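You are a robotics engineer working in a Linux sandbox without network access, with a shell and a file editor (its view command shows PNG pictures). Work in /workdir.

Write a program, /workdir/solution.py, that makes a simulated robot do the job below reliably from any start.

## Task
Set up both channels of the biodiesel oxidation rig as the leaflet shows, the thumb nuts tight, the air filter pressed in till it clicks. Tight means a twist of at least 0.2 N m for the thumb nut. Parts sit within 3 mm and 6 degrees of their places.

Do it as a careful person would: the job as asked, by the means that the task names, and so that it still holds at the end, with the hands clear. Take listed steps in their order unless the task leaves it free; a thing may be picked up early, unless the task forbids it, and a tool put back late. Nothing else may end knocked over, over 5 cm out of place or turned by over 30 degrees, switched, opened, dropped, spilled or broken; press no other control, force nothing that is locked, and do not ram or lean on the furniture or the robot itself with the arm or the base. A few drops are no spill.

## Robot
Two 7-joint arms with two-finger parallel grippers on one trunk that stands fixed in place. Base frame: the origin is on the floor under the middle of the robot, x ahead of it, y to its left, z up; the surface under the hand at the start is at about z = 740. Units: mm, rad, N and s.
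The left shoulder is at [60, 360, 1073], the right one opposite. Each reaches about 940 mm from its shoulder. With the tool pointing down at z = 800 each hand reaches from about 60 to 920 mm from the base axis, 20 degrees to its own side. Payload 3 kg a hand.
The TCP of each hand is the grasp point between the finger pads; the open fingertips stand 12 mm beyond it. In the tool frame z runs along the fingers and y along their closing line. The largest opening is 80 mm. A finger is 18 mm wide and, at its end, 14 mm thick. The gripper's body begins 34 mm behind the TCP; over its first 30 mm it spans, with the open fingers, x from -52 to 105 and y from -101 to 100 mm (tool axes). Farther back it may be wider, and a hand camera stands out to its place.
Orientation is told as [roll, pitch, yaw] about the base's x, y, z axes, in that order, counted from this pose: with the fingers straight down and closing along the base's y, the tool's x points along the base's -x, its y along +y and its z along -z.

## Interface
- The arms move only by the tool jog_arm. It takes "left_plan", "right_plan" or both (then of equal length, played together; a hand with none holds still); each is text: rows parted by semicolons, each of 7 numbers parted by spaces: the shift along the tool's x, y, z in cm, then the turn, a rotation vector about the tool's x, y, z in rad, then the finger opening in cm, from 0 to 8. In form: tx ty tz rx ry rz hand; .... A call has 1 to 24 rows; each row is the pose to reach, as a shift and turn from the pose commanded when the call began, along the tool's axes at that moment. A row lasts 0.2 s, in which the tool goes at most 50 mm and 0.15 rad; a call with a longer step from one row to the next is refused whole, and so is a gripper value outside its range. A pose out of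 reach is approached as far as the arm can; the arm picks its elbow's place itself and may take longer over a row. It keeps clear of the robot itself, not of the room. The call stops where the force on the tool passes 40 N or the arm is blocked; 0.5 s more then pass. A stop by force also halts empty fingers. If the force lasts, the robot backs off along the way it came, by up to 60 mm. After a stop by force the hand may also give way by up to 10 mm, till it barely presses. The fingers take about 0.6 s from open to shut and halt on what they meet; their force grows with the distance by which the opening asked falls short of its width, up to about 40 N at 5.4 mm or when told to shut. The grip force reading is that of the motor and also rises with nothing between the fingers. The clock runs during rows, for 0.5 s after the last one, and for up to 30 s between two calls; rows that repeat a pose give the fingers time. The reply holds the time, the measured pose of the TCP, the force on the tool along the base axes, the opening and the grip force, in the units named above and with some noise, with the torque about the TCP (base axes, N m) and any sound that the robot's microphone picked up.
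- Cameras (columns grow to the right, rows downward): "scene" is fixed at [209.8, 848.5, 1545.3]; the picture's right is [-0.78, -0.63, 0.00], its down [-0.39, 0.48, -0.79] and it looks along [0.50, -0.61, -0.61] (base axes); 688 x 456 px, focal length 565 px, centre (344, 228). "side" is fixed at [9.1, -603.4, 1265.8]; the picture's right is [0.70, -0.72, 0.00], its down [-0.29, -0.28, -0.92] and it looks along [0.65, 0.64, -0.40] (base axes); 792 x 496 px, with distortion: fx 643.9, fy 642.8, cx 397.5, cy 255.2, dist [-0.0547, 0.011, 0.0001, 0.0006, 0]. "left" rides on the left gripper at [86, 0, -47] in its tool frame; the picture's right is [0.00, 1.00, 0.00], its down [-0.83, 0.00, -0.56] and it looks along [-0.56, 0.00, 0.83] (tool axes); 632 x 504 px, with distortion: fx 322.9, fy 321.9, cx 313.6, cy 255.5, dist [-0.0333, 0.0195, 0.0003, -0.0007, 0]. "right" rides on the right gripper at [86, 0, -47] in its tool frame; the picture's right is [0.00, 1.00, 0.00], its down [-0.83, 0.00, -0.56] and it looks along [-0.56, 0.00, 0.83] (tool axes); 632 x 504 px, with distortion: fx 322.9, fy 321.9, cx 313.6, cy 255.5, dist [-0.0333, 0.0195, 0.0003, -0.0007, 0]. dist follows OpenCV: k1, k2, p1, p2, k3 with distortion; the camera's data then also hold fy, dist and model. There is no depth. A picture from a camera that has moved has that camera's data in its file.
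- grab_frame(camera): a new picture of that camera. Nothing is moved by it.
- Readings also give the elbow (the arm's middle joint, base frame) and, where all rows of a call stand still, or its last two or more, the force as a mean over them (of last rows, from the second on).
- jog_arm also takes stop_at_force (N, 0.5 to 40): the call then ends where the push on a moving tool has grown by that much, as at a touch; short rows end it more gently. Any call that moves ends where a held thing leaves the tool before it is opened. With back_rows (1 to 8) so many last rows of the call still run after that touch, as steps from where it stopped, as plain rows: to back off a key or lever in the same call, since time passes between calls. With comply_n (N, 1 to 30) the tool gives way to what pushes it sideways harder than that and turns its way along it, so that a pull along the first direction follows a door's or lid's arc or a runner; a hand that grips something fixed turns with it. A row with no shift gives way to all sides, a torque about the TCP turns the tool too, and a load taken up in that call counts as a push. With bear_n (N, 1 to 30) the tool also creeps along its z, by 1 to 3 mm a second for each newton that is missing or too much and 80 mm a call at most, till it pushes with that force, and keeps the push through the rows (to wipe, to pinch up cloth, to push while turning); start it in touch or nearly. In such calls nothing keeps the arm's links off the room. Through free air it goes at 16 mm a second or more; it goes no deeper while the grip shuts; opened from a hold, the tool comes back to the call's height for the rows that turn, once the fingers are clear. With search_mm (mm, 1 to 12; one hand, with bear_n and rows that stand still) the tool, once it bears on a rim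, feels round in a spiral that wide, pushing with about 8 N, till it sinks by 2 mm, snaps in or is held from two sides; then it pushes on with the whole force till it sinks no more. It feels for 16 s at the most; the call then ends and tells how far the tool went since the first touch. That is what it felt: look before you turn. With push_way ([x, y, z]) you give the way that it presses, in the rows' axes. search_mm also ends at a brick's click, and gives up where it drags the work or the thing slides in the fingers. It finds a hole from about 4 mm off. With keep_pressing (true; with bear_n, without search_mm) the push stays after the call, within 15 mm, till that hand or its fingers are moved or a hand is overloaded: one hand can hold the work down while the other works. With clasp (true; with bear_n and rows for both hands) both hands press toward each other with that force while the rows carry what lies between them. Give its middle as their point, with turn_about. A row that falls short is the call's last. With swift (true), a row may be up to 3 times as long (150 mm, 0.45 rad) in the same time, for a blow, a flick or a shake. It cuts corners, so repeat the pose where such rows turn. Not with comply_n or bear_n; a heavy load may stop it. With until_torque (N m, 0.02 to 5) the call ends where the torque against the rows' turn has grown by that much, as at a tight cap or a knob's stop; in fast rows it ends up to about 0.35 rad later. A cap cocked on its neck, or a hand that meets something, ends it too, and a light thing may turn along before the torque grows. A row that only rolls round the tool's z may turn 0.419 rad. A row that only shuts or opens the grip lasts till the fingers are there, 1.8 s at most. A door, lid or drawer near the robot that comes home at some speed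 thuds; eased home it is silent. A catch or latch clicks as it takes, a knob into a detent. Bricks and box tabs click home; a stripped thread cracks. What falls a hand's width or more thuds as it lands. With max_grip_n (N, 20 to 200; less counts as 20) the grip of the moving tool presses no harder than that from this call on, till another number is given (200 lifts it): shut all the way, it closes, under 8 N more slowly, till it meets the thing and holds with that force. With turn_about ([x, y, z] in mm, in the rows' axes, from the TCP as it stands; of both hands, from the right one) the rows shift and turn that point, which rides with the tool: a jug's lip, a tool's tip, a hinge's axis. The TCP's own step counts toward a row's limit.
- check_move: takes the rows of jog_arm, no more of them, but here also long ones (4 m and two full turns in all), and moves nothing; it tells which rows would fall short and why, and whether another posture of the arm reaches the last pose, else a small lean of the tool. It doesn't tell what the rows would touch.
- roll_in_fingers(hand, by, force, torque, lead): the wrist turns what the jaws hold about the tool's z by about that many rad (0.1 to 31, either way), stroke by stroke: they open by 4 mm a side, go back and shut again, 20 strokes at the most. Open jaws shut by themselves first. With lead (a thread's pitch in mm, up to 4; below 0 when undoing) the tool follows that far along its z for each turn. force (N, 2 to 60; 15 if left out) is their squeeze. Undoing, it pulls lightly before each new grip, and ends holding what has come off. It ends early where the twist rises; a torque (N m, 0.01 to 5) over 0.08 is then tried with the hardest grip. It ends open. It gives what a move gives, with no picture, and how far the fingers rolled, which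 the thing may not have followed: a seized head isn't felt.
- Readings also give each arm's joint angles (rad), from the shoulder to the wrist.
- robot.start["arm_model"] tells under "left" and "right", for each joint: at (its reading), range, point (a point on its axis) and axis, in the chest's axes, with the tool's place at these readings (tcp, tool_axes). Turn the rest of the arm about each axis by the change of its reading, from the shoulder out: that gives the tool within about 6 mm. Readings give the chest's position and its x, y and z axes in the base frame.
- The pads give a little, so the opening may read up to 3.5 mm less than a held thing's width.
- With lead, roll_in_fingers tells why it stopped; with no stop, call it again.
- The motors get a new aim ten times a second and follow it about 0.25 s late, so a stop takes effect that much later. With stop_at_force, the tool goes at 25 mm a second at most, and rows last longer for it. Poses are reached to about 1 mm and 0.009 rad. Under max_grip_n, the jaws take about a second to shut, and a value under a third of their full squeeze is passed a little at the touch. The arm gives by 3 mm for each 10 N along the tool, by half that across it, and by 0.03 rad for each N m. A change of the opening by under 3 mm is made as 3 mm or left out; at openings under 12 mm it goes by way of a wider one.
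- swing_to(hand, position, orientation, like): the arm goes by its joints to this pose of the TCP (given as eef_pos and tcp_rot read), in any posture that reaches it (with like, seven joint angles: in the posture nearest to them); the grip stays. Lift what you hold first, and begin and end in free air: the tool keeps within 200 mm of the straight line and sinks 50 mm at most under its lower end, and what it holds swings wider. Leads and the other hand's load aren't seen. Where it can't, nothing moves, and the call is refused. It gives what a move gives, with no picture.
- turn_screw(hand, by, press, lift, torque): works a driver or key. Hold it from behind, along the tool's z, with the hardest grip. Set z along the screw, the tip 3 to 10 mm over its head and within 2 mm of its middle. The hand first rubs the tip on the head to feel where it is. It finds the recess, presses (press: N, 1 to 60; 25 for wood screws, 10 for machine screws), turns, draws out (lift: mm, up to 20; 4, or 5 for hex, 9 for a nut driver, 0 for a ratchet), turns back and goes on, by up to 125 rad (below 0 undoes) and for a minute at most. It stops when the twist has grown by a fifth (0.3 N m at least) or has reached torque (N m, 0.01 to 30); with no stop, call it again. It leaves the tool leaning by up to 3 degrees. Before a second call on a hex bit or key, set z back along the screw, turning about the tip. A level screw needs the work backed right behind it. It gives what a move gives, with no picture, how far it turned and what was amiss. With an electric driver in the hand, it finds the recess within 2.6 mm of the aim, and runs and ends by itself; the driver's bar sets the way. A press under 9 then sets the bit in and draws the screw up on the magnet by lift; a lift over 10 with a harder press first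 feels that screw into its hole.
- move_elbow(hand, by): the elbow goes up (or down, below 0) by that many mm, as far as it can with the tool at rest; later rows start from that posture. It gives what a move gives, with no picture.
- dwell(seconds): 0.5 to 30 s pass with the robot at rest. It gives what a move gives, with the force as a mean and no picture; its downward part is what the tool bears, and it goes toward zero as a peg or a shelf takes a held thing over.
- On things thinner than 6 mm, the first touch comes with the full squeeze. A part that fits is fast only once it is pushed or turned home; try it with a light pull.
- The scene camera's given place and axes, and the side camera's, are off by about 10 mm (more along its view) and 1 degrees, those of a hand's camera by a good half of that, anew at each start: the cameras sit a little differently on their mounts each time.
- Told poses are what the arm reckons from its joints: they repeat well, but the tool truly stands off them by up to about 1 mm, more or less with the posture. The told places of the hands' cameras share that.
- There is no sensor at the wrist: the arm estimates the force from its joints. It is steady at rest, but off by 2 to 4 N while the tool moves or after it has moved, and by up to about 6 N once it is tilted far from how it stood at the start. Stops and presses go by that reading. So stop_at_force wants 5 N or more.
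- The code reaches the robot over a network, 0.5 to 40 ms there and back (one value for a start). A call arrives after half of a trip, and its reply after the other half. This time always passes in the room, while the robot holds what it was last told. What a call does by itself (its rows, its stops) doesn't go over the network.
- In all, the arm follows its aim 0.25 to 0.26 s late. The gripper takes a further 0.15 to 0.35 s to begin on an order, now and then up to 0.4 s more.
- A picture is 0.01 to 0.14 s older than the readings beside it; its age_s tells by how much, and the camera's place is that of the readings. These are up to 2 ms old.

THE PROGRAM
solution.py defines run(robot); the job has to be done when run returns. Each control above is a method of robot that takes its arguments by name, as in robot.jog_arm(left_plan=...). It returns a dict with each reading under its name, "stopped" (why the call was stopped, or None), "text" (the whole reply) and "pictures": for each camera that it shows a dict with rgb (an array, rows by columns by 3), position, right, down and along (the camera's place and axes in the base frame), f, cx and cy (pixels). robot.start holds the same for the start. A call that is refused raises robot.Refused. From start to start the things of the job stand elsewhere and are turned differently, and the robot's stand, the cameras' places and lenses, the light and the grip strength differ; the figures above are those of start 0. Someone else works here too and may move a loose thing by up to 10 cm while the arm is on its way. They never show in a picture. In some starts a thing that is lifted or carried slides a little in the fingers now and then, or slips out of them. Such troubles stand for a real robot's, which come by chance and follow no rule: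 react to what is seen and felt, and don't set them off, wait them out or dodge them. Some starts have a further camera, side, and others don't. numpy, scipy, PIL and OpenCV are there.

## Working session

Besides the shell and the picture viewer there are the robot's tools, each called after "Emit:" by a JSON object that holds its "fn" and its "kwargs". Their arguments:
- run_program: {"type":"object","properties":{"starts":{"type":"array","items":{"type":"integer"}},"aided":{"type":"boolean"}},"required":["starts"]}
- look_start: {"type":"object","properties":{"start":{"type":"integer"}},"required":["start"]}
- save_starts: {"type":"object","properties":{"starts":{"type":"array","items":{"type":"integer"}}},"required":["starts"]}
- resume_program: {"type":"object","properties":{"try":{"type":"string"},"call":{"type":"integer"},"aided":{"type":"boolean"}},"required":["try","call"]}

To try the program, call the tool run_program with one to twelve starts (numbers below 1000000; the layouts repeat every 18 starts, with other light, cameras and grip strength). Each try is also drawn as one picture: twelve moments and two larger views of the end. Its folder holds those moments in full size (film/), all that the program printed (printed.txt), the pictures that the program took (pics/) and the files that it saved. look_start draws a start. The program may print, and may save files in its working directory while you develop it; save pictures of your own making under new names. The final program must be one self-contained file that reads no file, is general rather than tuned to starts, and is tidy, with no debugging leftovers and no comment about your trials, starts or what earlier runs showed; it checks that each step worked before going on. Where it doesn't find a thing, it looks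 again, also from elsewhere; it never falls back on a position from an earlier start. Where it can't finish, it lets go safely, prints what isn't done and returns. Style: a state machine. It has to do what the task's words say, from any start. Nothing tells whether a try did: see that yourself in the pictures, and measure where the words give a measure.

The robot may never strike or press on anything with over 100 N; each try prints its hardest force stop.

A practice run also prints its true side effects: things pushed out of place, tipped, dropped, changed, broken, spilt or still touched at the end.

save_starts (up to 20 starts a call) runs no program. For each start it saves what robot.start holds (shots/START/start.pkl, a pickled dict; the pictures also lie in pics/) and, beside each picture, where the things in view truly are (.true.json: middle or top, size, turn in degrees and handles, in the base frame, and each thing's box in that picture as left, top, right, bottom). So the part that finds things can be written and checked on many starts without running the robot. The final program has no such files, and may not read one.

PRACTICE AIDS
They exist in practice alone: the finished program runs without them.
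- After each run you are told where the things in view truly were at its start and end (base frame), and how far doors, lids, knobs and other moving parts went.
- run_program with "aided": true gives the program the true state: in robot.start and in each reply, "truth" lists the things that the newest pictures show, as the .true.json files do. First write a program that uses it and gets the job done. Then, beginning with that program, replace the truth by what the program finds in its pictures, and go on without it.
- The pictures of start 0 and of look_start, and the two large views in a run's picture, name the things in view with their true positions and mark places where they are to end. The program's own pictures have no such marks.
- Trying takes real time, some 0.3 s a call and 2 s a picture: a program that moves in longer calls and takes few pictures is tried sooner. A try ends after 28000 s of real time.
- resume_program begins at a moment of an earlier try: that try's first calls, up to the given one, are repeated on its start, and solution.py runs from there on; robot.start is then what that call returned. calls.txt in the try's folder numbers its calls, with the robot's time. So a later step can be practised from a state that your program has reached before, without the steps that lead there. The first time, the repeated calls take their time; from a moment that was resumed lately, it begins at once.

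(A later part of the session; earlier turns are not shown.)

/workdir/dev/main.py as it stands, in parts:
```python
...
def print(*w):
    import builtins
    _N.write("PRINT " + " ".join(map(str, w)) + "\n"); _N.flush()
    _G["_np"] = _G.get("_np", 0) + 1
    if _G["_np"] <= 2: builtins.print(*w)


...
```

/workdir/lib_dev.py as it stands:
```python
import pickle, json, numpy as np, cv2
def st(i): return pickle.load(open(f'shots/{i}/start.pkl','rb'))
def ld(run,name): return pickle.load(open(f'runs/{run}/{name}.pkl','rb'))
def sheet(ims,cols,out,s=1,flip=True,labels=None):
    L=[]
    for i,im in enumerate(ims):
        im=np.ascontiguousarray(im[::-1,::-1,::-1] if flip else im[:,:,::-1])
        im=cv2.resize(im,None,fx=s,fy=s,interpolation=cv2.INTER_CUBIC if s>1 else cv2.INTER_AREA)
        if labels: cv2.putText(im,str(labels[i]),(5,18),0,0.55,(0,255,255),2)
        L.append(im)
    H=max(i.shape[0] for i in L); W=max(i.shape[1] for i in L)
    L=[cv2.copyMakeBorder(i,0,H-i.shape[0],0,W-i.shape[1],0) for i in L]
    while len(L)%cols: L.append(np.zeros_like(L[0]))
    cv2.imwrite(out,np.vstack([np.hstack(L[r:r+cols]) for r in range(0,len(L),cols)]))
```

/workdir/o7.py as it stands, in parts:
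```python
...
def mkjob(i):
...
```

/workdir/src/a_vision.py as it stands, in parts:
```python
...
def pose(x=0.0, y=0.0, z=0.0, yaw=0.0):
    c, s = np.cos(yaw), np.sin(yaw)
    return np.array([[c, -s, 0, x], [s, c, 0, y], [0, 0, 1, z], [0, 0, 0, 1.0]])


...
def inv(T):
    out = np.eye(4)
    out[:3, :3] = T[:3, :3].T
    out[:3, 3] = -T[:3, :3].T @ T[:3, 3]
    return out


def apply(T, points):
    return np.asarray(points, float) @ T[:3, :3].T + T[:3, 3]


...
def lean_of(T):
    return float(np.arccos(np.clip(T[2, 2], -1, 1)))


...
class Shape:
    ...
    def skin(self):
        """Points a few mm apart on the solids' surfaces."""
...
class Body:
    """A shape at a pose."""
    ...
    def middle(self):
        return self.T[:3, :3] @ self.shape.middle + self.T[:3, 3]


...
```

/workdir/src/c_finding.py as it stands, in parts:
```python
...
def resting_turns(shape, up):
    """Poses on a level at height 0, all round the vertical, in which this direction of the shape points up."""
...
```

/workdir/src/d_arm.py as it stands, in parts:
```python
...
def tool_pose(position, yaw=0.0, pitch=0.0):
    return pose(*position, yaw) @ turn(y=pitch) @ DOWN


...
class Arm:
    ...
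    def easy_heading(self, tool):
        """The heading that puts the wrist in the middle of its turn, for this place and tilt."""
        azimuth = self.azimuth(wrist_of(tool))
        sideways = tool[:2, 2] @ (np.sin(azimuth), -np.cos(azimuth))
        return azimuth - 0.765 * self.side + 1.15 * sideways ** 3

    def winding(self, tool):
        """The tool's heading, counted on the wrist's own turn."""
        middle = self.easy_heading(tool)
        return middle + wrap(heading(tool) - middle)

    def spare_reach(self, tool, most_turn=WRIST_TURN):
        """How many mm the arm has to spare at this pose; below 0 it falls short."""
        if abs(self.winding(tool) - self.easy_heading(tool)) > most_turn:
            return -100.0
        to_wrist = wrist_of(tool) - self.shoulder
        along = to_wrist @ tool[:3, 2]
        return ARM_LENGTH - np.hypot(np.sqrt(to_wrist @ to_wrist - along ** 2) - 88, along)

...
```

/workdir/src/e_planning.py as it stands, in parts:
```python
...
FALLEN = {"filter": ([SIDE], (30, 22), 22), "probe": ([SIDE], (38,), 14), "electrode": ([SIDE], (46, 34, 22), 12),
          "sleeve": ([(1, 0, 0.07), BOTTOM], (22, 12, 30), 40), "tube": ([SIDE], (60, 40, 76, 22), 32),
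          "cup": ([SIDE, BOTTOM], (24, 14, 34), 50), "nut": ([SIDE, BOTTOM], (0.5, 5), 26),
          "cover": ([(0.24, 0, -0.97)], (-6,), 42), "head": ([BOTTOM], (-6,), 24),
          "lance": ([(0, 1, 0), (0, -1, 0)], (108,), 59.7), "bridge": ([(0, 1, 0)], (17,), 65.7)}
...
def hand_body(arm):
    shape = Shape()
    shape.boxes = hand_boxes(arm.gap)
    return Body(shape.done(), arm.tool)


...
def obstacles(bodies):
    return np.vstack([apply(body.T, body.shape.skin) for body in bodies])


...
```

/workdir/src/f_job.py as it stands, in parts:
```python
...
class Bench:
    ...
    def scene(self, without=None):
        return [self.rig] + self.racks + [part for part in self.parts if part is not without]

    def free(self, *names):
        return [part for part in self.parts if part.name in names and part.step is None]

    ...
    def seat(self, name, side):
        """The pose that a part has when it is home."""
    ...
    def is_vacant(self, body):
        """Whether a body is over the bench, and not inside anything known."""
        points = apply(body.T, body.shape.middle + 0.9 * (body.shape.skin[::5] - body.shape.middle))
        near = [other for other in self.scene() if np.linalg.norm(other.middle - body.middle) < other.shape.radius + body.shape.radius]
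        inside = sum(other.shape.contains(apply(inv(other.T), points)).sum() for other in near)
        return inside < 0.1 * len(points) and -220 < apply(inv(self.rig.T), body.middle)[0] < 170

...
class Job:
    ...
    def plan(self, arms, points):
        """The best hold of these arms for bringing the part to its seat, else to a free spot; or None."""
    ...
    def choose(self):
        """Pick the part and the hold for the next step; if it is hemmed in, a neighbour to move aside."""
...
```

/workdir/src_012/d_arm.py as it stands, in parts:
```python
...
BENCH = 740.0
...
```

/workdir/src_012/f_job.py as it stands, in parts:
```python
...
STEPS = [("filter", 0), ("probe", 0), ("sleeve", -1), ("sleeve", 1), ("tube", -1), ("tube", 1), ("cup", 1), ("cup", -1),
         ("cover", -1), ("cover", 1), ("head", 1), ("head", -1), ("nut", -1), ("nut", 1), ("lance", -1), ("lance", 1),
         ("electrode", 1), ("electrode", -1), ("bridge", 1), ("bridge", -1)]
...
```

```bash
cd /workdir && cat src/d_arm.py src/c_finding.py
```

```text
# ---------------------------------------------------------------- the arms

DOWN = np.diag([-1.0, 1.0, -1.0, 1.0])
MOUNT = np.array([[0, -0.82684, -0.56244, 85.7], [1, 0, 0, 0.2], [0, -0.56244, 0.82684, -47.3], [0, 0, 0, 1]])
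WIDE_OPEN = 80.0
ARM_LENGTH = 719.0
WRIST_TURN = 2.78    # to either side; further than that the elbow has to swing out
ARM_PLAY = (0.5, 0.5, 0.5, 0.0015, 0.0015, 0.0015)
BENCH = 740.0


def tool_pose(position, yaw=0.0, pitch=0.0):
    return pose(*position, yaw) @ turn(y=pitch) @ DOWN


def heading(tool):
    """The tool's turn about the vertical, once its tilt is taken out."""
    return float(np.arctan2(-tool[0, 1] - tool[1, 0], tool[1, 1] - tool[0, 0]))


def wrist_of(tool):
    return tool[:3, 3] - 207 * tool[:3, 2]


def raised(T, by):
    return pose(z=by) @ T


def facing(spot, distance, yaw, pitch=0.0):
    """The tool's pose in which its camera looks at the spot from that distance."""
    camera = tool_pose((0, 0, 0), yaw, pitch) @ MOUNT
    return tool_pose(spot - camera[:3, 3] - distance * camera[:3, 2], yaw, pitch)


def camera_pose(picture):
    T = np.eye(4)
    T[:3, :3] = Rotation.from_matrix(np.array([picture[k] for k in ("right", "down", "along")], float).T).as_matrix()
    T[:3, 3] = picture["position"]
    return T


class Slipped(Exception):
    """What the fingers held has left them."""


class Blocked(Exception):
    """A move through free air has met something."""


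class Arm:
    """One arm with its camera.

    The robot's own poses are called told. All others are in the room's frame, which the
    pictures define: frame takes told poses there, and local does so near the newest picture.
    """

    def __init__(self, robot, name):
        start = robot.start
        self.robot, self.name = robot, name
        self.side = 1 if name == "left" else -1
        self.shoulder = np.add(start["arm_model"][name]["point"][0], start["chest position"])
        self.mount, self.frame, self.local = MOUNT.copy(), np.eye(4), np.eye(4)
        self.aim = camera_pose(start["pictures"][name]) @ inv(MOUNT)
        self.bias = np.array(start[name + "_eef_pos"]) - self.aim[:3, 3]
        self.doubt = 0.1
        self.opening = WIDE_OPEN
        self.load = None    # the width of what the fingers should hold
        self.heard = ""
        self.read(start)

    def read(self, reply):
        self.reply = reply
        self.told = pose(*(np.array(reply[self.name + "_eef_pos"]) - self.bias))
        self.told[:3, :3] = Rotation.from_euler("xyz", reply[self.name + "_tcp_rot"]).as_matrix() @ DOWN[:3, :3]
        self.gap = reply[self.name + "_finger_gap"]
        self.force = np.array(reply[self.name + "_force"])  # dev
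        self.heard += str(reply.get("heard", ""))

    @property
    def tool(self):
        return self.local @ self.told

    @property
    def goal(self):
        return self.local @ self.aim

    def view_of(self, picture):
        told = camera_pose(picture) @ inv(MOUNT)
        view = View(picture, self.frame @ told @ self.mount, Body(finger_shape(self.gap), inv(self.mount)))
        view.told = told
        return view

    def look(self):
        view = self.view_of(self.robot.grab_frame(camera=self.name)["pictures"][self.name])
        self.told = view.told
        return view

    def trust(self, view):
        """Steer by the place that a fit has given to this view."""
        self.local = view.T @ inv(view.told @ self.mount)

    def azimuth(self, point):
        return float(np.arctan2(point[1] - self.shoulder[1], point[0] - self.shoulder[0]))

    def easy_heading(self, tool):
        """The heading that puts the wrist in the middle of its turn, for this place and tilt."""
        azimuth = self.azimuth(wrist_of(tool))
        sideways = tool[:2, 2] @ (np.sin(azimuth), -np.cos(azimuth))
        return azimuth - 0.765 * self.side + 1.15 * sideways ** 3

    def winding(self, tool):
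        """The tool's heading, counted on the wrist's own turn."""
        middle = self.easy_heading(tool)
        return middle + wrap(heading(tool) - middle)

    def spare_reach(self, tool, most_turn=WRIST_TURN):
        """How many mm the arm has to spare at this pose; below 0 it falls short."""
        if abs(self.winding(tool) - self.easy_heading(tool)) > most_turn:
            return -100.0
        to_wrist = wrist_of(tool) - self.shoulder
        along = to_wrist @ tool[:3, 2]
        return ARM_LENGTH - np.hypot(np.sqrt(to_wrist @ to_wrist - along ** 2) - 88, along)

    def way(self, A, B, step=45.0):
        """Poses from A to B, which turn the way round that the wrist can go."""
        yaws = self.winding(A), self.winding(B)
        a, b = (np.r_[untwist(T @ DOWN @ pose(yaw=-yaw)), yaw] for T, yaw in zip((A, B), yaws))
        n = int(np.ceil(max(np.linalg.norm((b - a)[:3]) / step, np.linalg.norm((b - a)[3:]) / 0.135, 1)))
        return [twist(v[:6]) @ pose(yaw=v[6]) @ DOWN for v in np.linspace(a, b, n + 1)[1:]]

    def play(self, poses, **options):
        """Run through the poses. Returns why the robot stopped short, or None."""
        rows = [inv(self.local) @ T for T in poses]
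        while rows:
            steps = [untwist(inv(self.aim) @ T) for T in rows[:24]]
            count = next((k for k, s in enumerate(steps) if k and np.linalg.norm(s[3:]) > 2.9), len(steps))
            plan = "; ".join(" ".join("%.5f" % v for v in (*s[:3] / 10, *s[3:], self.opening / 10)) for s in steps[:count])
            self.read(self.robot.jog_arm(**{self.name + "_plan": plan}, **options))
            self.aim, rows, stopped = rows[count - 1], rows[count:], self.reply["stopped"]
            if stopped or "bear_n" in options:
                self.resync()
            if self.load is not None and self.gap < self.load - 8:
                raise Slipped
            if stopped:
                return stopped
        return None

    def resync(self):
        """After a call that chose its own end, the commanded pose is about the measured one."""
        self.aim, self.doubt = self.told.copy(), 1.0

    def settle(self):
        """At rest in free air the measured pose tells what is commanded."""
        error = untwist(inv(self.aim) @ self.told)
        surprising = np.linalg.norm(error[:3]) > 2.5 or np.linalg.norm(error[3:]) > 0.02
        gain = 1.0 if surprising else self.doubt / (self.doubt + 0.3)
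        self.aim = self.aim @ twist(gain * error)
        self.doubt = 1.0 if surprising else (1 - gain) * self.doubt + 0.02

    def move(self, *targets, step=45.0, **options):
        """Go through free air to each target in turn."""
        poses = [self.goal]
        for target in targets:
            poses += self.way(poses[-1], target, step) + [target]
        stopped = self.play(poses[1:], **options)
        if not stopped:
            self.settle()
        elif not options:
            raise Blocked
        return stopped

    def grip(self, opening):
        self.opening = float(np.clip(opening, 0, WIDE_OPEN))
        self.play([self.goal] * 3)

    def raise_elbow(self):
        if self.reply[self.name + "_elbow"][2] < self.shoulder[2] + 280:
            self.read(self.robot.move_elbow(hand=self.name, by=300))
            self.resync()

    def calibrate(self, sightings):
        """Find the camera's true mount from views, each with the rig as that view alone places it.

        Returns the rig's told pose.
        """
        def misfit(v):
            rig, mount = pose(*v[6:]), MOUNT @ twist(v[:6])
            errors = [untwist(inv(view.told @ mount @ inv(view.T) @ seen.T) @ rig) / ([1] * 3 + [0.004] * 3)
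                      for view, seen in sightings]
            return np.r_[np.ravel(errors), v[:3] / 10, v[3:6] / 0.01, v[8] - BENCH]

        first = sightings[0][1].T
        v = least_squares(misfit, np.r_[np.zeros(6), first[:3, 3], yaw_of(first)], loss="soft_l1", x_scale="jac").x
        self.mount, rig = MOUNT @ twist(v[:6]), Body(SHAPES["rig"], pose(*v[6:]))
        views = [view for view, _ in sightings]
        for view in views:
            view.T, view.hand.T = view.told @ self.mount, inv(self.mount)
        mount = Unknown(views, [5] * 3 + [0.01] * 3)
        unknowns = [mount, Unknown([rig], (3, 3, 0.7, 0, 0, 0.02))] + [Unknown([view], ARM_PLAY) for view in views]
        fit(views, [rig], unknowns, [rig], (4, 2.5, 2, 1.5))
        self.mount = self.mount @ twist(mount.value)
        return rig.T


# ---------------------------------------------------------------- searching pictures for a shape

def grid(half, step, heights=(0.0,)):
    line = np.arange(-np.ceil(half / step), np.ceil(half / step) + 1) * step
    return np.stack(np.meshgrid(line, line, heights), -1).reshape(-1, 3)


def shifted_pixels(view, points, shifts):
    """Where the points show for each of the small shifts."""
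    pixels = view.project(points)
    slopes = np.stack([view.project(points + d) - view.project(points - d) for d in 5 * np.eye(3)]) / 10
    return (pixels.ravel() + shifts @ slopes.reshape(3, -1)).reshape(len(shifts), -1, 2)


def colour_match(views, body, scene, shifts=np.zeros((1, 3))):
    """For each shift of the body, the share of its spots that have its colour."""
    if body.shape.colour is None:
        return np.ones(len(shifts))
    total, count = np.zeros(len(shifts)), 0
    for view in views:
        spots = apply(body.T, body.shape.spots)
        spots = spots[view.sees(spots, [b for b in scene if b is not body], through_glass=body.shape.colour != "glass")]
        if len(spots):
            total += view.sample(shifted_pixels(view, spots, shifts), view.mask(body.shape.colour)).sum(1)
            count += len(spots)
    return total / max(count, 1)


def edge_match(views, body, scene, shifts, step):
    """For each shift of the body, how well its edges lie along the pictures' edges."""
    total, count = np.zeros(len(shifts)), 0
    for view in views:
        _, points, _, normals = view.edges_of(body, scene)
        if len(points) < 10:
            continue
        some = np.linspace(0, len(points) - 1, min(len(points), 90)).astype(int)
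        points, (nx, ny) = apply(body.T, points[some]), normals[some].T
        scale = 0.5 * step * view.f[0] / np.linalg.norm(points.mean(0) - view.eye)
        field = view.field(float(np.clip(2 ** np.round(np.log2(scale)), 1, 4)))
        found = view.sample(shifted_pixels(view, points, shifts), field)
        total += found.reshape(len(shifts), -1) @ np.c_[nx * nx - ny * ny, 2 * nx * ny].ravel()
        count += len(points)
    return total / max(count, 50)


def has_colour(views, shape, place, turns, shifts):
    """Whether the shape's colour shows anywhere round this place."""
    if shape.colour is None:
        return True
    spots = apply(turns[0], shape.spots.mean(0)) + place + shifts
    for view in views:
        pixels = view.project(spots)
        pixels = pixels[view.inside(pixels)]
        if len(pixels) and view.sample(pixels, view.mask(shape.colour)).sum() > 1.5:
            return True
    return False


def guesses(views, shape, scene, places, turns, shifts, step):
    """The two best shifts of each turn at each place, as (score, pose), the best first."""
    found = []
    for place in places:
        for T in turns if has_colour(views, shape, place, turns, shifts) else ():
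            body = Body(shape, pose(*place) @ T)
            colour = colour_match(views, body, scene, shifts)
            some = shifts[colour > 0.3]
            if len(some):
                score = edge_match(views, body, scene, some, step) * np.minimum(0.4 + colour[colour > 0.3], 1)
                for _ in range(2):
                    best = some[score.argmax()]
                    found.append((score.max(), pose(*best) @ body.T))
                    score[np.linalg.norm(some - best, axis=1) < 20] = 0
    return sorted(found, key=lambda guess: -guess[0])


def is_among(T, poses, by_turn):
    return any(np.linalg.norm((T - other)[:3, 3]) < 8 and np.linalg.norm((T - other)[:3, :3]) < by_turn for other in poses)


def seek(views, shape, scene, places, turns, half, step, spread, count=1, heights=(0.0,), allowed=None):
    """Up to count bodies of this shape, each within half of one of the places, with their fits' shares."""
    tried, found = [], []
    for score, T in guesses(views, shape, scene, places, turns, grid(half, step, heights), step):
        if len(tried) >= 2 * count + 1 or score < 0.08:
            break
        body = Body(shape, T)
        if is_among(T, tried, 0.6) or (allowed and not allowed(body)):
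            continue
        tried.append(T)
        (share,), (seen,) = fit(views, [body], [Unknown([body], spread)], scene, (2 * step, 1.5 * step, 3, 2, 1.5))
        if seen > 25 and colour_match(views, body, scene)[0] > 0.3:
            found.append((share, body))
    best = []
    for share, body in sorted(found, key=lambda pair: -pair[0]):
        if all(np.linalg.norm((body.T - other.T)[:2, 3]) > 24 for _, other in best):
            best.append((share, body))
    return best[:count]


def refit(view, body, scene, shifts, spread, pivot):
    """Move a body that is nearly in its place onto the picture's edges. Returns the share that meets them."""
    shift = shifts[edge_match([view], body, scene, shifts, 1.5).argmax()]
    frame = room_axes(body, pivot)
    body.T = pose(*shift) @ body.T
    (share,), (seen,) = fit([view], [body], [Unknown([body], spread, frame)], scene, (3, 2.5, 2, 2, 1.5))
    note("refit", share, seen, shift)
    return share if seen > 25 else 0.0


def resting_turns(shape, up):
    """Poses on a level at height 0, all round the vertical, in which this direction of the shape points up."""
    R = np.eye(4)
    R[:3, :3] = Rotation.align_vectors([UP], [unit(np.array(up, float))])[0].as_matrix()
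    R = R @ pose(*-(shape.spots.mean(0) if shape.colour else shape.middle))
    reach = np.linalg.norm(apply(R, shape.skin)[:, :2], axis=1).max()
    yaws = np.linspace(0, 2 * np.pi, int(np.clip(0.8 * reach, 24, 60)), endpoint=False)
    return [pose(z=-apply(R, shape.skin)[:, 2].min(), yaw=yaw) @ R for yaw in yaws]


def room_axes(body, point):
    """The room's axes at this point, in the body's frame."""
    return inv(body.T) @ pose(*point)


def seek_fallen(views, shape, scene, places, ups, allowed):
    """The best fit of a shape that lies with one of these directions up, as (share, body); or (0, None)."""
    def is_fair(body):
        return allowed(body) and sum(len(view.edges_of(body, scene)[0]) for view in views) > 160

    places = [place for place in places if sum(view.inside(view.project(place)) for view in views) >= 2]
    step = 5 if shape.radius > 25 else 3
    found = [guess for up in ups for guess in guesses(views, shape, scene, places, resting_turns(shape, up), grid(28, 4), step)]
    tried, most, best = [], 0.0, (0.0, None)
    for score, T in sorted(found, key=lambda guess: -guess[0])[:1500]:
        body = Body(shape, T)
        if len(tried) >= 50 or is_among(T, tried, 0.3) or not is_fair(body):
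            continue
        tried.append(T)
        free = Unknown([body], (4, 4, 1.5, 0.06, 0.06, 0.15), room_axes(body, body.middle))
        (share,), (seen,) = fit(views, [body], [free], scene, (1.8 * step, 1.4 * step, step, 3, 2, 1.5))
        colour = colour_match(views, body, scene)[0]
        evidence = (share - 0.2) * np.sqrt(seen) * min(0.4 + colour, 1)
        note("  try", len(tried), score, share, seen, evidence, body.middle, lean_of(body.T), np.arctan2(body.T[1, 2], body.T[0, 2]), colour) if evidence > most * 0.7 and share > 0.3 else None
        if evidence > most and colour > 0.3 and is_fair(body):
            most, best = evidence, (share, body)
    return best
```

```bash
cd /workdir && cat build.py dev/rec.py dev/main.py dev/nonuts.py dev/drops.py rp.py ed.py nt.sh lg.sh sum.sh o7.py
```

```text
#!/usr/bin/env python3
"""build.py [--stop kind,side] [--resume RUN CALL [STATE]] [--extra file]"""
import sys, glob, pickle, base64
a=sys.argv[1:]; stop=None; res=None; extra=''
if '--stop' in a: k,s=a[a.index('--stop')+1].split(','); stop=(k,int(s))
if '--resume' in a:
    i=a.index('--resume'); run,call=a[i+1],int(a[i+2]); want=a[i+3] if len(a)>i+3 and not a[i+3].startswith('--') else None
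    f=open(f'runs/{run}/states.pkl','rb')
    while True:
        n,state,blob=pickle.load(f)
        if n==call and want in (None,state): res=(n,state,base64.b64encode(blob).decode()); print('resume at',n,state); break
if '--extra' in a: extra=open(a[a.index('--extra')+1]).read()
src=''.join(open(f).read() for f in sorted(glob.glob('src/[a-f]_*.py')))
src+=open('dev/rec.py').read()+'\nDEV_STOP=%r\nDEV_RESUME=%r\n'%(stop,res)+open('dev/main.py').read()+extra
compile(src,'solution.py','exec'); open('solution.py','w').write(src)


# ================================================================ dev recorder
import pickle, time as _time


class Recorder:
    def __init__(self, robot):
        self._r = robot; self.start = robot.start; self.Refused = robot.Refused; self.n = 0; self.t = robot.start.get("time_s", 0)
        self.log = open("log.txt", "w"); self.f = open("replies.pkl", "wb"); self._dump("start", {}, robot.start)

    def _dump(self, name, kw, o):
        o = dict(o); P = {}
        for c, p in o.get("pictures", {}).items():
            if c in ("left", "right"):
                p = dict(p); p["rgb"] = cv2.imencode(".png", np.asarray(p["rgb"]))[1]; P[c] = p
        o["pictures"] = P
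        pickle.dump((name, kw, o), self.f); self.f.flush()

    def __getattr__(self, name):
        def call(**kw):
            self.n += 1
            self.log.write("\n#%d %s %s\n" % (self.n, name, {k: (v if not isinstance(v, str) or len(v) < 20 else "%d rows ..%s" % (v.count(";") + 1, v.split(";")[-1])) for k, v in kw.items()}))
            o = getattr(self._r, name)(**kw)
            self.t = o.get("time_s", self.t)
            self.log.write(o.get("text", "") + "\nSTOPPED=%s KEYS=%s\n" % (o.get("stopped"), [k for k in o if not k.startswith(("left_", "right_", "chest")) and k not in ("text", "stopped", "time_s", "pictures")])); self.log.flush()
            self._dump(name, kw, o)
            return o
        return call

import io, base64, traceback
np.set_printoptions(precision=2, suppress=True, linewidth=220)
_G = globals(); _N = None; _R = None


class _P(pickle.Pickler):
    def persistent_id(self, o):
        if isinstance(o, Recorder): return ("robot",)
        if isinstance(o, type) and _G.get(o.__name__) is o: return ("class", o.__name__)
        if isinstance(o, Shape):
            for k, v in SHAPES.items():
                if v is o: return ("shape", k)
        if isinstance(o, Kind):
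            for k, v in KINDS.items():
                if v is o: return ("kind", k)
        if isinstance(o, View): return ("none",)
        if isinstance(o, dict) and "pictures" in o and o["pictures"]: return ("none",)


class _U(pickle.Unpickler):
    def persistent_load(self, p):
        return {"robot": lambda: _R, "class": lambda: _G[p[1]], "shape": lambda: SHAPES[p[1]], "kind": lambda: KINDS[p[1]], "none": lambda: None}[p[0]]()


def note(*w):
    if w[0] == "STATE":
        job = w[2]
        b = io.BytesIO(); _P(b, 4).dump(job)
        with open("states.pkl", "ab") as f: pickle.dump((_R.n, w[1], b.getvalue()), f)
        if w[1] == "choose":
            _N.write("=== %s call %d t=%.0f\n" % (job.todo[:1], _R.n, _R.t)); _N.flush()
            if job.todo and (job.todo[0] == DEV_STOP): job.todo = []
            return
        w = ("--", w[1])
    _N.write("%4d " % _R.n + " ".join("%.2f" % x if isinstance(x, float) else str(x) for x in w).replace("np.float64", "").replace("array", "") + "\n"); _N.flush()


def print(*w):
    import builtins
    _N.write("PRINT " + " ".join(map(str, w)) + "\n"); _N.flush()
    _G["_np"] = _G.get("_np", 0) + 1
    if _G["_np"] <= 2: builtins.print(*w)


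def run(robot):
    global _N, _R
    _R = Recorder(robot); _N = open("notes.txt", "w")
    try:
        if DEV_RESUME:
            n, state, blob = DEV_RESUME
            _R.n = n
            job = _U(io.BytesIO(base64.b64decode(blob))).load()
            for k, v in vars(Job(_Blank(robot))).items():
                if not hasattr(job, k): setattr(job, k, v)
            job.run(getattr(job, state))
        else:
            Job(_R).run()
    except Exception:
        _N.write(traceback.format_exc()); _N.flush(); print(traceback.format_exc()[-600:])


class _Blank:
    def __init__(self, robot):
        p = dict(position=[0, 0, 0], right=[1, 0, 0], down=[0, 1, 0], along=[0, 0, 1])
        self.start = dict(robot.start, pictures=dict(left=p, right=p), arm_model={n: dict(point=[[0, 0, 0]]) for n in ("left", "right")})
        for n in ("left", "right"):
            for k, v in (("_eef_pos", [0, 0, 0]), ("_tcp_rot", [0, 0, 0]), ("_finger_gap", 0), ("_force", [0, 0, 0]), ("_grasp_force", 0)): self.start.setdefault(n + k, v)
        self.start.setdefault("chest position", [0, 0, 0])

_choose = Job.choose
def choose(self):
    while self.todo and self.todo[0][0] == "nut":
        p = Part("nut", self.bench.seat(*self.todo[0])); p.step = self.todo.pop(0); self.bench.parts.append(p)
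    return _choose(self)
Job.choose = choose

def run(robot):
    global _N, _R
    _R = Recorder(robot); _N = open("notes.txt", "w")
    job = Job(_R); rng = np.random.default_rng(int(abs(robot.start["left_eef_pos"][0]) * 10))
    try:
        job.find_rig(); job.calibrate(); bench = job.bench
        order = ["lance", "bridge", "electrode", "probe", "filter", "tube", "nut", "head", "cover", "sleeve", "cup"]
        for name in order + ["head", "cover", "sleeve", "cup"]:
          try:
            free = bench.free(name)
            if not free: continue
            part = job.part = free[rng.integers(len(free))]
            arm = job.arms[1 if part.T[1, 3] > 0 else -1]
            job.todo = [(name, arm.side)]
            job.hold = plan_hold(arm, part.kind, part.T, part.T, obstacles(bench.scene(part)))
            if not job.hold: continue
            job.hold.aside = True; job.use(arm); job.setbacks = 0
            if job.approach() != job.grasp:
                note("SKIP", name); continue
            if job.grasp() != job.move_aside:
                note("SKIP2", name); continue
            start = arm.goal; spot = part.middle.copy(); arm.load = None
            if name == "lance":
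                other = job.arms[-1]
                arm.move(raised(start, 60), step=35); note("STATE", "tip", job); job.look(arm)
                for x, y, z in ((650, 220, 1000), (620, 130, 940)):
                    arm.move(raised(start, 120), tool_pose((x, y, z)), step=35); note("STATE", "tip", job); job.look(arm)
                other.move(facing(np.array([595, 130, 880.0]), 230, 1.4, -0.5)); note("STATE", "side", job); other.look(); other.move(raised(other.goal, 60)); job.rest(other)
                arm.move(raised(start, 120), raised(start, 45), step=35)
            base = {"lance": 45, "tube": 30, "electrode": 30, "probe": 30}.get(name, 10)
            h = base + rng.uniform(5, 45)
            tilt = turn(*rng.normal(0, 0.25 if name in LOOSE else 0.05, 2))
            arm.move(raised(start, h), step=35)
            if name in LOOSE:
                arm.move(raised(start, h + 25) @ tilt); start = start @ tilt; h += 25
            arm.opening = job.hold.width + 12
            arm.play([raised(start, h + 20 * k) for k in range(1, 8)])
            job.held = None; bench.parts.remove(part); spot[2] = BENCH + 20
            note("DROP", name, h, spot, arm.heard[-60:])
            for yaw in (0, 1.3, -1.3):
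                tool = facing(spot, 250, arm.azimuth(spot) + yaw)
                while clearance(obstacles(bench.scene()), tool, hand_boxes(WIDE_OPEN)) < 20:
                    tool = raised(tool, 10)
                if arm.spare_reach(tool) < 0: continue
                job.travel(arm, tool); job.spot = spot
                note("STATE", "dropped", job); job.look(arm)
          except (Blocked, Slipped):
            note("TROUBLE", name, job.arm.reply["stopped"]); job.held = job.arm.load = None; job.arm.grip(job.hold.width + 12); job.arm.move(raised(job.arm.goal, 60))
    except Exception:
        _N.write(traceback.format_exc())
    _N.flush()
# offline replay helpers
from off import *
import io
from show import reps
_G=globals()
class Replay:
    Refused=Exception
    def __init__(s,R,n): s.R,s.n=R,n
    def __getattr__(s,name):
        def call(**kw):
            s.n+=1
            while s.R[s.n][0]!=name: s.n+=1
            return s.reply(s.n)
        return call
    def reply(s,n):
        o=dict(s.R[n][2]); o['pictures']={c:dict(p,rgb=cv2.imdecode(p['rgb'],1)) for c,p in o['pictures'].items()}; return o
def states(run):
    out=[]; f=open(f'runs/{run}/states.pkl','rb')
    while True:
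        try: out.append(pickle.load(f))
        except EOFError: return out
_cache={}
def load(run,call,state=None):
    """the job as it was at the last state entry at or before this call"""
    run=run.replace('.','_start')
    if run not in _cache: _cache[run]=(reps(run),states(run))
    R,S=_cache[run]
    n,name,blob=[s for s in S if s[0]<=call and state in (None,s[1])][-1]
    rob=Replay(R,n)
    class U(pickle.Unpickler):
        def persistent_load(s,p): return {"robot": lambda: rob, "class": lambda: _G[p[1]], "shape": lambda: SHAPES[p[1]], "kind": lambda: KINDS[p[1]], "none": lambda: None}[p[0]]()
    job=U(io.BytesIO(blob)).load(); job.state_name=name
    return job
def view_at(run,call):
    job=load(run,call-1); rob=job.robot; o=rob.reply(call); name=list(o['pictures'])[0]
    arm=job.arms[1 if name=='left' else -1]
    arm.gap=next(rob.R[k][2][name+'_finger_gap'] for k in range(call,-1,-1) if name+'_finger_gap' in rob.R[k][2])
    rob.n=call-1
    return job,arm,job.look(arm)
def note(*w):
    if VERB and w[0]!='STATE': print(*["%.2f"%x if isinstance(x,float) else x for x in w])
VERB=False
import off; off.note=note
def sub(f,a,b,n=1):
    f='src/'+{'a':'a_vision','b':'b_shapes','c':'c_finding','d':'d_arm','e':'e_planning','f':'f_job'}[f]+'.py' if len(f)==1 else f
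    s=open(f).read(); assert s.count(a)>=1,(f,a); assert n==0 or s.count(a)==1,('many',f,a); open(f,'w').write(s.replace(a,b))
def between(f,a,b,new):
    """replace from marker a up to (not including) marker b"""
    f='src/'+{'a':'a_vision','b':'b_shapes','c':'c_finding','d':'d_arm','e':'e_planning','f':'f_job'}[f]+'.py' if len(f)==1 else f
    s=open(f).read(); i=s.index(a); j=s.index(b,i+1) if b else len(s); open(f,'w').write(s[:i]+new+s[j:])
#!/bin/bash
# nt.sh run.start [from-pattern] : compact notes
f=runs/${1/./_start}/notes.txt
sed -n "/${2:-=== }/,\$p" $f | grep -v -e PRINT -e ' -- ' ${3:+-e "$3"} | sed -e 's/  */ /g' -e 's/\[ /[/g' -e 's/ \]/]/g' -e 's/(\(0\.[0-9][0-9]\)[0-9]*)/\1/' -e 's/-0\. /0 /g;s/ 0\. / 0 /g' | cut -c1-220
#!/bin/bash
# lg.sh run.start arm from to : compact log
f=runs/${1/./_start}/log.txt
o=left; [ $2 = left ] && o=right
sed -n "/^#$3 /,/^#$(( $4 + 1 )) /p" $f | grep -v -e "^$o" -e '^chest' -e '^$' -e STOPPED -e 'joint' -e elbow -e 'picture' | sed -e "s/^$2_//" | tr '\n' ' ' | sed 's/#/\n#/g' | cut -c1-520; echo
#!/bin/bash
# sum.sh run : events
for d in runs/$1_start*; do echo "## $d: $(awk '/^===/{s=$2 $3} /SETBACK/{printf "%s%s@%s:%s ", (s!=p?s:""), "", $1, $4; p=s} /SLID/{printf "[slid %s@%s] ", s, $1}' $d/notes.txt | tr -d "[]'()" | cut -c1-600)"; done
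from off import *
import ast
def layout(i):
    txt=re.split(r'\n(?=\d+ \[)','\n'+open('layouts.txt').read())[i+1]
    return [(m[0],ast.literal_eval(m[1]),float(m[2])) for m in re.findall(r"\('([a-z ]+)', (\([^)]*\))\) (-?[\d.]+)",txt)]
def mkjob(i):
    d=st(i); job=Job(Fake(d)); b=job.bench=Bench(Body(SHAPES['rig'],pose(725,50,740)))
    for n,T in (('glass rack',pose(776,341.5,740)),('electrode rack',pose(777,-245,740))):
        b.racks.append(Body(SHAPES[n],T)); b.parts+=[Part(k,T@s) for k,s in SLOTS[n]]
    for n,p,a in layout(i):
        k=n.split()[-1]
        if k in LOOSE: b.parts.append(Part(k,pose(p[0],p[1],740,np.radians(a) if k in('cover','head') else 0)@pose(-{'cover':11,'head':12.5}.get(k,0))))
    b.parts+=[Part('nut',pose(573,49,740)),Part('nut',pose(628,85,740))]
    job.use=lambda arm:setattr(job,'arm',arm)
    return job
if __name__=='__main__':
  for i in map(int,sys.argv[1:]):
    job=mkjob(i); out=[]
    while job.todo:
        t=time.time(); s=job.choose(); arm=job.arm; p=job.part; pts=obstacles(job.bench.scene(p)); t=time.time()-t
        if s.__name__!='approach': print(i,'FAIL',job.todo[0],untwist(p.T)); break
        B=hand_boxes(job.hold.width+5)
        job.take,job.put=job.hold.take,job.hold.put; job.held=inv(job.take)@p.T; arm.aim=job.take; arm.opening=p.kind.width; t1=time.time()
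        c=clearance(pts,job.take,hand_boxes(job.hold.width+TAKE))
        if job.hold.aside:
            out.append('shift %s w%.0f clr%.1f lean %.2f t%.0f'%(job.todo[0],job.hold.width,c,np.pi-lean_of(job.take),t)); p.T=job.put@job.held; continue
        if c<5: out.append('%s clr %.1f'%(job.todo[0],c))
        if i==0:
          W=plan_way(arm,raised(job.home(),p.kind.entries[0]+12),pts,arm.opening,Body(p.shape,job.held))
          print(job.todo[0],arm.name,'take yaw %4.0f clr %.1f sp %3.0f'%(np.degrees(heading(job.take)),c,arm.spare_reach(job.take)),'| put yaw %4.0f clr %.1f sp %3.0f'%(np.degrees(heading(job.put)),clearance(pts,job.put,B),arm.spare_reach(job.put)),'pitch %.2f'%untwist(pose(yaw=-heading(job.put))@job.put@DOWN)[4],'rise',(apply(inv(p.T),job.take[:3,3])-p.kind.grip)[2].round(1),'way',[(round(w[2,3]),round(arm.spare_reach(w))) for w in W],'t %.1f %.1f'%(t,time.time()-t1))
        p.T=job.home()@job.held; p.step=job.todo.pop(0)
        if i and p.step==('head',-1): break
    print(i,out)
```

```bash
cd /workdir && cat off.py && cat src/b_shapes.py | sed -n 60,190p
```

```text
# offline helpers
import pickle, json, time, sys, re, numpy as np, cv2, glob
from lib_dev import sheet, st
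for f in sorted(glob.glob('src/[a-z]_*.py')): exec(compile(open(f).read(),f,'exec'))
np.set_printoptions(precision=2,suppress=True,linewidth=200)
def replies(run):
    out=[]; f=open(f'runs/{run}/replies.pkl','rb')
    while True:
        try: n,kw,o=pickle.load(f)
        except EOFError: break
        for p in o['pictures'].values(): p['rgb']=cv2.imdecode(p['rgb'],1)
        out.append((n,kw,o))
    return out
class Fake:
    def __init__(s,start): s.start=start
def draw(v,bodies,scene,s=2,crop=None):
    im=cv2.resize(v.rgb,None,fx=s,fy=s,interpolation=cv2.INTER_CUBIC); U=[np.zeros((0,2))]
    for b in bodies:
        i,_,px,_=v.edges_of(b,scene); U.append(px)
        for u in px: cv2.circle(im,tuple(int(x) for x in (u+.5)*s*16-8),14 if s<3 else 20,(255,0,255),-1,cv2.LINE_AA,4)
    U=np.vstack(U)
    if crop and len(U):
        lo=np.maximum((U.min(0)-crop)*s,0).astype(int); hi=((U.max(0)+crop)*s).astype(int); im=im[lo[1]:hi[1],lo[0]:hi[0]]
    return im
        s.circle(0, 0, z, r, start=a, end=2 * np.pi - a, tag="round")
        s.circle(ear, 0, z, ear_r, start=-a, end=a, tag="ear")
        s.circle(ear, 0, z, 4.4, tag="ear hole")
        for side in (1, -1):
            n = np.array([np.cos(a), side * np.sin(a), 0])
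            s.line(n * r + (0, 0, z), n * ear_r + (ear, 0, z), n, tag="flank")
    for t in np.linspace(0, 1, 9):
        s.cylinders.append((t * ear, 0, z0, z1, r + t * (ear_r - r)))


def cover_shape():
    s = Shape()
    plate(s, 26.85, 40, 8.85, 7, 15)
    s.circle(-9, 0, 15, 6.3, 1, tag="hole")
    s.cylinder(12, 0, 15, 23, 6.4, tag="boss")
    s.circle(12, 0, 22.6, 3.25, 1, tag="boss hole")
    s.cylinder(0, 0, 0, 7, 21, (True, False), tag="spigot")
    s.circle(-9, 0, 0, 6.3, 1)
    s.circle(12, 0, 0, 3.25, 1)
    s.paint("blue", [(x, y, 15) for x, y in ((-21, 0), (-8, 17), (-8, -17), (10, 16), (10, -16), (28, 6), (28, -6))])
    return s.done()


def head_shape():
    s = Shape()
    plate(s, 18.85, 35, 8.85, 7, 15)
    s.circle(7, 0, 15, 3.35, 1, tag="hole")
    s.circle(-7, 0, 15, 3.35, 1, tag="hole")
    s.cylinder(0, 0, 0, 7, 12, (True, False), tag="spigot")
    s.circle(7, 0, 0, 3.35, 1)
    s.circle(-7, 0, 0, 3.35, 1)
    s.paint("red", [(x, y, 15) for x, y in ((-14, 0), (0, 12), (0, -12), (14, 8), (14, -8), (24, 0))])
    return s.done()


def nut_shape():
    s = Shape()
    s.cylinder(0, 0, 4, 14, 13, tag="knurl")
    s.cylinder(0, 0, 0, 4, 8, (True, False), tag="collar")
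    s.circle(0, 0, 14, 4, 1, tag="hole")
    s.circle(0, 0, 0, 4, 1, tag="hole")
    s.paint("black", [(x, y, 11) for x, y in ((7, 0), (-7, 0), (0, 7), (0, -7))])
    return s.done()


def lance_shape():
    """The long leg on the z axis, the short one 50 mm along x."""
    s = Shape()
    s.cylinder(0, 0, 0, 105, 2.9, (True, False), tag="long leg")
    s.cylinder(50, 0, 93, 105, 2.9, (True, False), tag="short leg")
    for x in (0, 50):
        s.cylinder(x, 0, 105, 111.5, 4.85, tag="collar")
        s.cylinder(x, 0, 111.5, 130, 2.9, (False, False), tag="neck")
    s.box((14, -5.8, 132.6), (36, 5.8, 146.8), tag="block")
    s.boxes += [(-2, -2.9, 130, 13, 2.9, 142), (37, -2.9, 130, 52, 2.9, 142)]
    s.paint("green", [(x, 0, 140) for x in (19, 25, 31)] + [(0, 0, 108), (50, 0, 108)])
    return s.done()


def bridge_shape():
    s = Shape()
    for x in (-28, 28):
        s.cylinder(x, 0, 0, 14, 3, (True, False), tag="leg")
        s.cylinder(x, 0, 14, 20, 4.85, tag="collar")
        s.cylinder(x, 0, 20, 39, 2.8, (False, False), tag="neck")
    s.box((-11.7, -5.8, 41.5), (11.7, 5.8, 55.6), tag="block")
    s.boxes += [(-30, -2.8, 39, -13, 2.8, 51), (13, -2.8, 39, 30, 2.8, 51)]
    s.paint("yellow", [(x, 0, 48.5) for x in (-7, 0, 7)] + [(-28, 0, 17), (28, 0, 17)])
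    return s.done()


def electrode_shape():
    s = Shape()
    s.cylinder(0, 0, 0, 58, 5.9, (True, False), tag="shaft")
    s.cylinder(0, 0, 58, 82.5, 8.9, tag="cap")
    s.circle(0, 0, 84, 7.5, tag="top")
    s.paint("black", [(0, 0, z) for z in (42, 50, 58, 66)])
    return s.done()


def probe_shape():
    s = Shape()
    s.cylinder(0, 0, 0.5, 36, 1.9, (True, False), tag="shaft")
    s.cylinder(0, 0, 36, 64.5, 7, tag="cap")
    s.circle(0, 0, 66, 5.5, tag="top")
    s.paint("orange", [(0, 0, z) for z in (42, 51, 60)])
    return s.done()


def filter_shape():
    s = Shape()
    s.cylinder(0, 0, 1.5, 12, 2.8, (True, False), tag="shaft")
    s.cylinder(0, 0, 12.5, 56, 11, tag="cap")
    s.circle(0, 0, 26, 11, tag="band")
    s.circle(0, 0, 44, 11, tag="band")
    s.circle(0, 0, 58, 9, tag="top")
    s.paint("sky", [(0, 0, z) for z in (16, 22, 28, 34)])
    return s.done()


def rack_shape(depth, width):
    s = Shape()
    s.box((-depth / 2, -width / 2, 0), (depth / 2, width / 2, 42), foot=False, tag="rack")
    return s.done()


SHAPES = {"rig": rig_shape(), "sleeve": sleeve_shape(), "tube": glass_shape(16, 120),
          "cup": glass_shape(25, 70), "cover": cover_shape(), "head": head_shape(), "nut": nut_shape(),
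          "lance": lance_shape(), "bridge": bridge_shape(), "electrode": electrode_shape(),
          "probe": probe_shape(), "filter": filter_shape(),
          "glass rack": rack_shape(76, 204), "electrode rack": rack_shape(80, 210)}

# What each rack holds, and where in its own frame.
SLOTS = {"glass rack": [("lance", pose(-23.5, -83.5, 5) @ turn(y=0.022)), ("lance", pose(-23.5, -41.5, 5) @ turn(y=0.022)),
                        ("tube", pose(-1, 5.5, 6)), ("tube", pose(-1, 65.5, 6))],
         "electrode rack": [("bridge", pose(30, 55, 28, np.pi / 2)), ("bridge", pose(30, -45, 28, np.pi / 2)),
                            ("electrode", pose(-20, 85, 6)), ("electrode", pose(-20, 35, 6)),
                            ("probe", pose(-20, -20, 6)), ("filter", pose(-20, -75, 30))]}


def full_rack(name):
    """A rack with all that it holds, in the colour of its first two parts."""
    s = Shape()
    s.add(SHAPES[name], np.eye(4))
    for kind, slot in SLOTS[name]:
        s.add(SHAPES[kind], slot)
    first = [(SHAPES[kind], slot) for kind, slot in SLOTS[name][:2]]
    s.paint(first[0][0].colour, np.vstack([apply(slot, shape.spots) for shape, slot in first]))
    return s.done()
```

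```bash
cd /workdir && python3 build.py && echo built && cat o14.py show.py
```

```text
built
import rp,sys,re
from rp import *
import off
RESTS={"cover":[(0.24,0,-0.97)],"head":[(0,0,-1)],"lance":[(0,1,0),(0,-1,0)],"bridge":[(0,1,0)],"sleeve":[(1,0,0.067),(0,0,-1)],"cup":[(1,0,0),(0,0,-1)],"nut":[(1,0,0),(0,0,-1)]}
ims=[];L=[]
for a in sys.argv[1:]:
    if a[0]=='-': continue
    run,call,name=a.split(':'); call=int(call); V=[]
    rp.VERB=False; job=load(run,call-1); R=job.robot.R
    for c in (call,call+2,call+4):
        if c in R and R[c][0]=='grab_frame': job,arm,v=view_at(run,c); V.append(v); c0=c
    rp.VERB='-v' in sys.argv
    b=job.bench; spot=job.spot; t=time.time(); ups=RESTS.get(name,[(1,0,0)])
    places=[(x,y,BENCH) for x,y,_ in spot+grid(180,60)]
    s1,body=seek_fallen(V,SHAPES[name],b.scene(),places,ups,b.is_vacant); t1=time.time()-t
    if body is None: print(a,len(V),'none'); continue
    tr=[t for t in R[c0][2].get('truth',[]) if t['name']==KINDS[name].title and t['tilt']>10]
    tr=min(tr,key=lambda t:np.linalg.norm(t['centre']-body.middle),default=None)
    print(a,len(V),'%.2f %.0fs %s l%.0f a%.2f %s'%(s1,t1,body.middle.round(),np.degrees(lean_of(body.T)),np.arctan2(body.T[1, 2], body.T[0, 2]),'err %.0f'%np.linalg.norm(tr['centre']-body.middle) if tr else ''))
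# show.py out cols scale crop run.start:call,call ...
import sys,re,pickle,cv2,numpy as np
from lib_dev import sheet
def reps(r):
    out=[]; f=open(f'runs/{r}/replies.pkl','rb')
    while True:
        try: out.append(pickle.load(f))
        except EOFError: break
    n0=int(re.search(r'#(\d+)',open(f'runs/{r}/log.txt').read())[1])-1
    return {n0+i:o for i,o in enumerate(out)}
if __name__=='__main__':
  out,cols,s,crop=sys.argv[1],int(sys.argv[2]),float(sys.argv[3]),sys.argv[4]
  ims=[];L=[]
  for a in sys.argv[5:]:
    r,cs=a.split(':'); R=reps(r.replace('.','_start'))
    for c in cs.split(','):
        im=cv2.imdecode(list(R[int(c)][2]['pictures'].values())[0]['rgb'],1)
        if crop!='-':
            x0,y0,x1,y1=map(int,crop.split(',')); im=im[y0:y1,x0:x1]
        ims.append(im); L.append(r+':'+c)
  sheet(ims,cols,out,s,flip=False,labels=L)
```

```bash
cd /workdir && cat > o16.py <<'EOF'
from o7 import *
rng=np.random.default_rng(int(sys.argv[1]))
for idx,(name,side) in enumerate(STEPS):
    if len(sys.argv)>2 and name not in sys.argv[2].split(','): continue
    job=mkjob(int(rng.integers(18))); b=job.bench
    for n,s in STEPS[:idx]:
        p=sorted(b.free(n),key=lambda q:-s*q.T[1,3])[0]; p.T=b.seat(n,s); p.step=job.todo.pop(0)
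    part=sorted(b.free(name),key=lambda q:-side*q.T[1,3])[0]
    ups=FALLEN[name][0]; up=ups[rng.integers(len(ups))]; turns=resting_turns(part.shape,up)
    c=part.middle.copy()
    pts=obstacles(b.scene(part))
    for k in range(200):
        T=pose(c[0]+rng.normal()*(30+k),c[1]+rng.normal()*(30+k),BENCH)@turns[rng.integers(len(turns))]
        sk=apply(T,part.shape.skin[::7])
        from scipy.spatial import cKDTree
        if cKDTree(pts[:,:2]).query(sk[:,:2])[0].min()>8 and 530<sk[:,0].min() and sk[:,0].max()<880 and b.is_vacant(Body(part.shape,T)): break
    part.T=T; t=time.time()
    for q in b.free(name):
        if q is not part: q.step='x'
    s=job.choose(); t=time.time()-t
    if s.__name__!='approach' or job.part is not part: print(name,side,up,'NO PLAN',part.middle.round(),s.__name__,job.part.name); continue
    h=job.hold; giver=h.arm; held=inv(h.take)@part.T
    meeting = apply(b.rig.T, (-150, 0, 245)) * (1, 0, 1)
    tilt = min(np.arccos(-held[2, 2]), np.pi / 2)
    tool=tool_pose(meeting, -giver.side * np.pi / 2, -tilt)
    msg='%s %d up%s at %s: %s m%.1f wind %.2f t%.1f | tilt %.2f spare %.0f'%(name,side,up,part.middle.round(),giver.name,h.merit,giver.winding(h.take)-giver.easy_heading(h.take),t,tilt,giver.spare_reach(tool))
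    giver.told=giver.aim=tool; giver.gap=h.width; part.T=tool@held; taker=job.arms[-giver.side]
    t=time.time(); h2=job.plan([taker],obstacles(b.scene(part)+[hand_body(giver)]))
    print(msg,'lean %.2f'%lean_of(part.T),'| taker',h2 and '%s m%.1f wind %.2f lean %.2f'%(h2.aim,h2.merit,taker.winding(h2.take)-taker.easy_heading(h2.take),np.pi-lean_of(h2.take)),'t%.1f'%(time.time()-t))
EOF
python3 o16.py 1
```

```text
filter 0 up(1, 0, 0) at [ 792. -428.  751.]: right m7.8 wind 2.96 t0.0 | tilt 1.57 spare 258 lean 0.00 | taker seat m9.8 wind 0.69 lean 0.00 t0.1
probe 0 (1, 0, 0) NO PLAN [ 693. -239.  747.] approach cover
sleeve -1 up(1, 0, 0.07) at [ 625. -139.  762.]: left m8.6 wind -1.23 t0.1 | tilt 1.50 spare 260 lean 0.00 | taker None t119.2
sleeve 1 (1, 0, 0.07) NO PLAN [618. 180. 762.] approach head
tube -1 up(1, 0, 0) at [838. 443. 756.]: left m5.5 wind -0.93 t0.2 | tilt 1.57 spare 258 lean 0.20 | taker seat m7.7 wind -0.68 lean 0.25 t0.3
tube 1 up(1, 0, 0) at [812. 520. 756.]: left m9.3 wind -1.22 t0.0 | tilt 1.57 spare 259 lean 0.00 | taker None t0.9
cup 1 up(1, 0, 0) at [660. 379. 765.]: left m9.6 wind 1.90 t0.0 | tilt 1.57 spare 258 lean 0.00 | taker aside m10.0 wind -0.62 lean 0.00 t2.6
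cup -1 up(0, 0, -1) at [ 704. -291.  775.]: right m10.0 wind -0.77 t0.1 | tilt 1.57 spare 258 lean 1.57 | taker None t48.3
cover -1 up(0.24, 0, -0.97) at [ 628. -164.  752.]: right m8.6 wind -0.74 t0.0 | tilt nan spare nan lean nan | taker None t1.6
cover 1 up(0.24, 0, -0.97) at [609. 347. 752.]: left m8.5 wind 0.63 t0.0 | tilt nan spare nan lean nan | taker None t0.7
head 1 up(0, 0, -1) at [618. 214. 748.]: left m10.0 wind 0.73 t0.0 | tilt 1.57 spare 258 lean 1.57 | taker None t0.4
head -1 up(0, 0, -1) at [591. -72. 748.]: right m9.9 wind -0.58 t0.0 | tilt 1.57 spare 258 lean 1.57 | taker None t0.5
nut -1 up(0, 0, -1) at [586.  93. 747.]: left m10.0 wind 0.73 t0.2 | tilt 1.57 spare 258 lean 1.57 | taker seat m7.8 wind 0.07 lean 1.57 t0.1
nut 1 up(1, 0, 0) at [603. 103. 753.]: left m9.5 wind 1.21 t0.0 | tilt 1.57 spare 258 lean 0.00 | taker None t4.4
lance -1 (0, 1, 0) NO PLAN [855. 243. 746.] miss lance
lance 1 up(0, -1, 0) at [651. 305. 746.]: left m7.2 wind 1.05 t0.0 | tilt 1.57 spare 258 lean 0.00 | taker None t0.0
electrode 1 up(1, 0, 0) at [ 653. -209.  749.]: right m8.1 wind 0.07 t0.0 | tilt 1.57 spare 258 lean 0.00 | taker seat m9.7 wind 0.77 lean 0.00 t0.2
electrode -1 up(1, 0, 0) at [ 656. -212.  749.]: right m7.1 wind -1.84 t0.0 | tilt 1.57 spare 258 lean 0.00 | taker None t2.9
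bridge 1 (0, 1, 0) NO PLAN [ 681. -155.  746.] miss bridge
bridge -1 (0, 1, 0) NO PLAN [ 843. -383.  746.] miss bridge/workdir/o16.py:24: RuntimeWarning: invalid value encountered in arccos
  tilt = min(np.arccos(-held[2, 2]), np.pi / 2)
```

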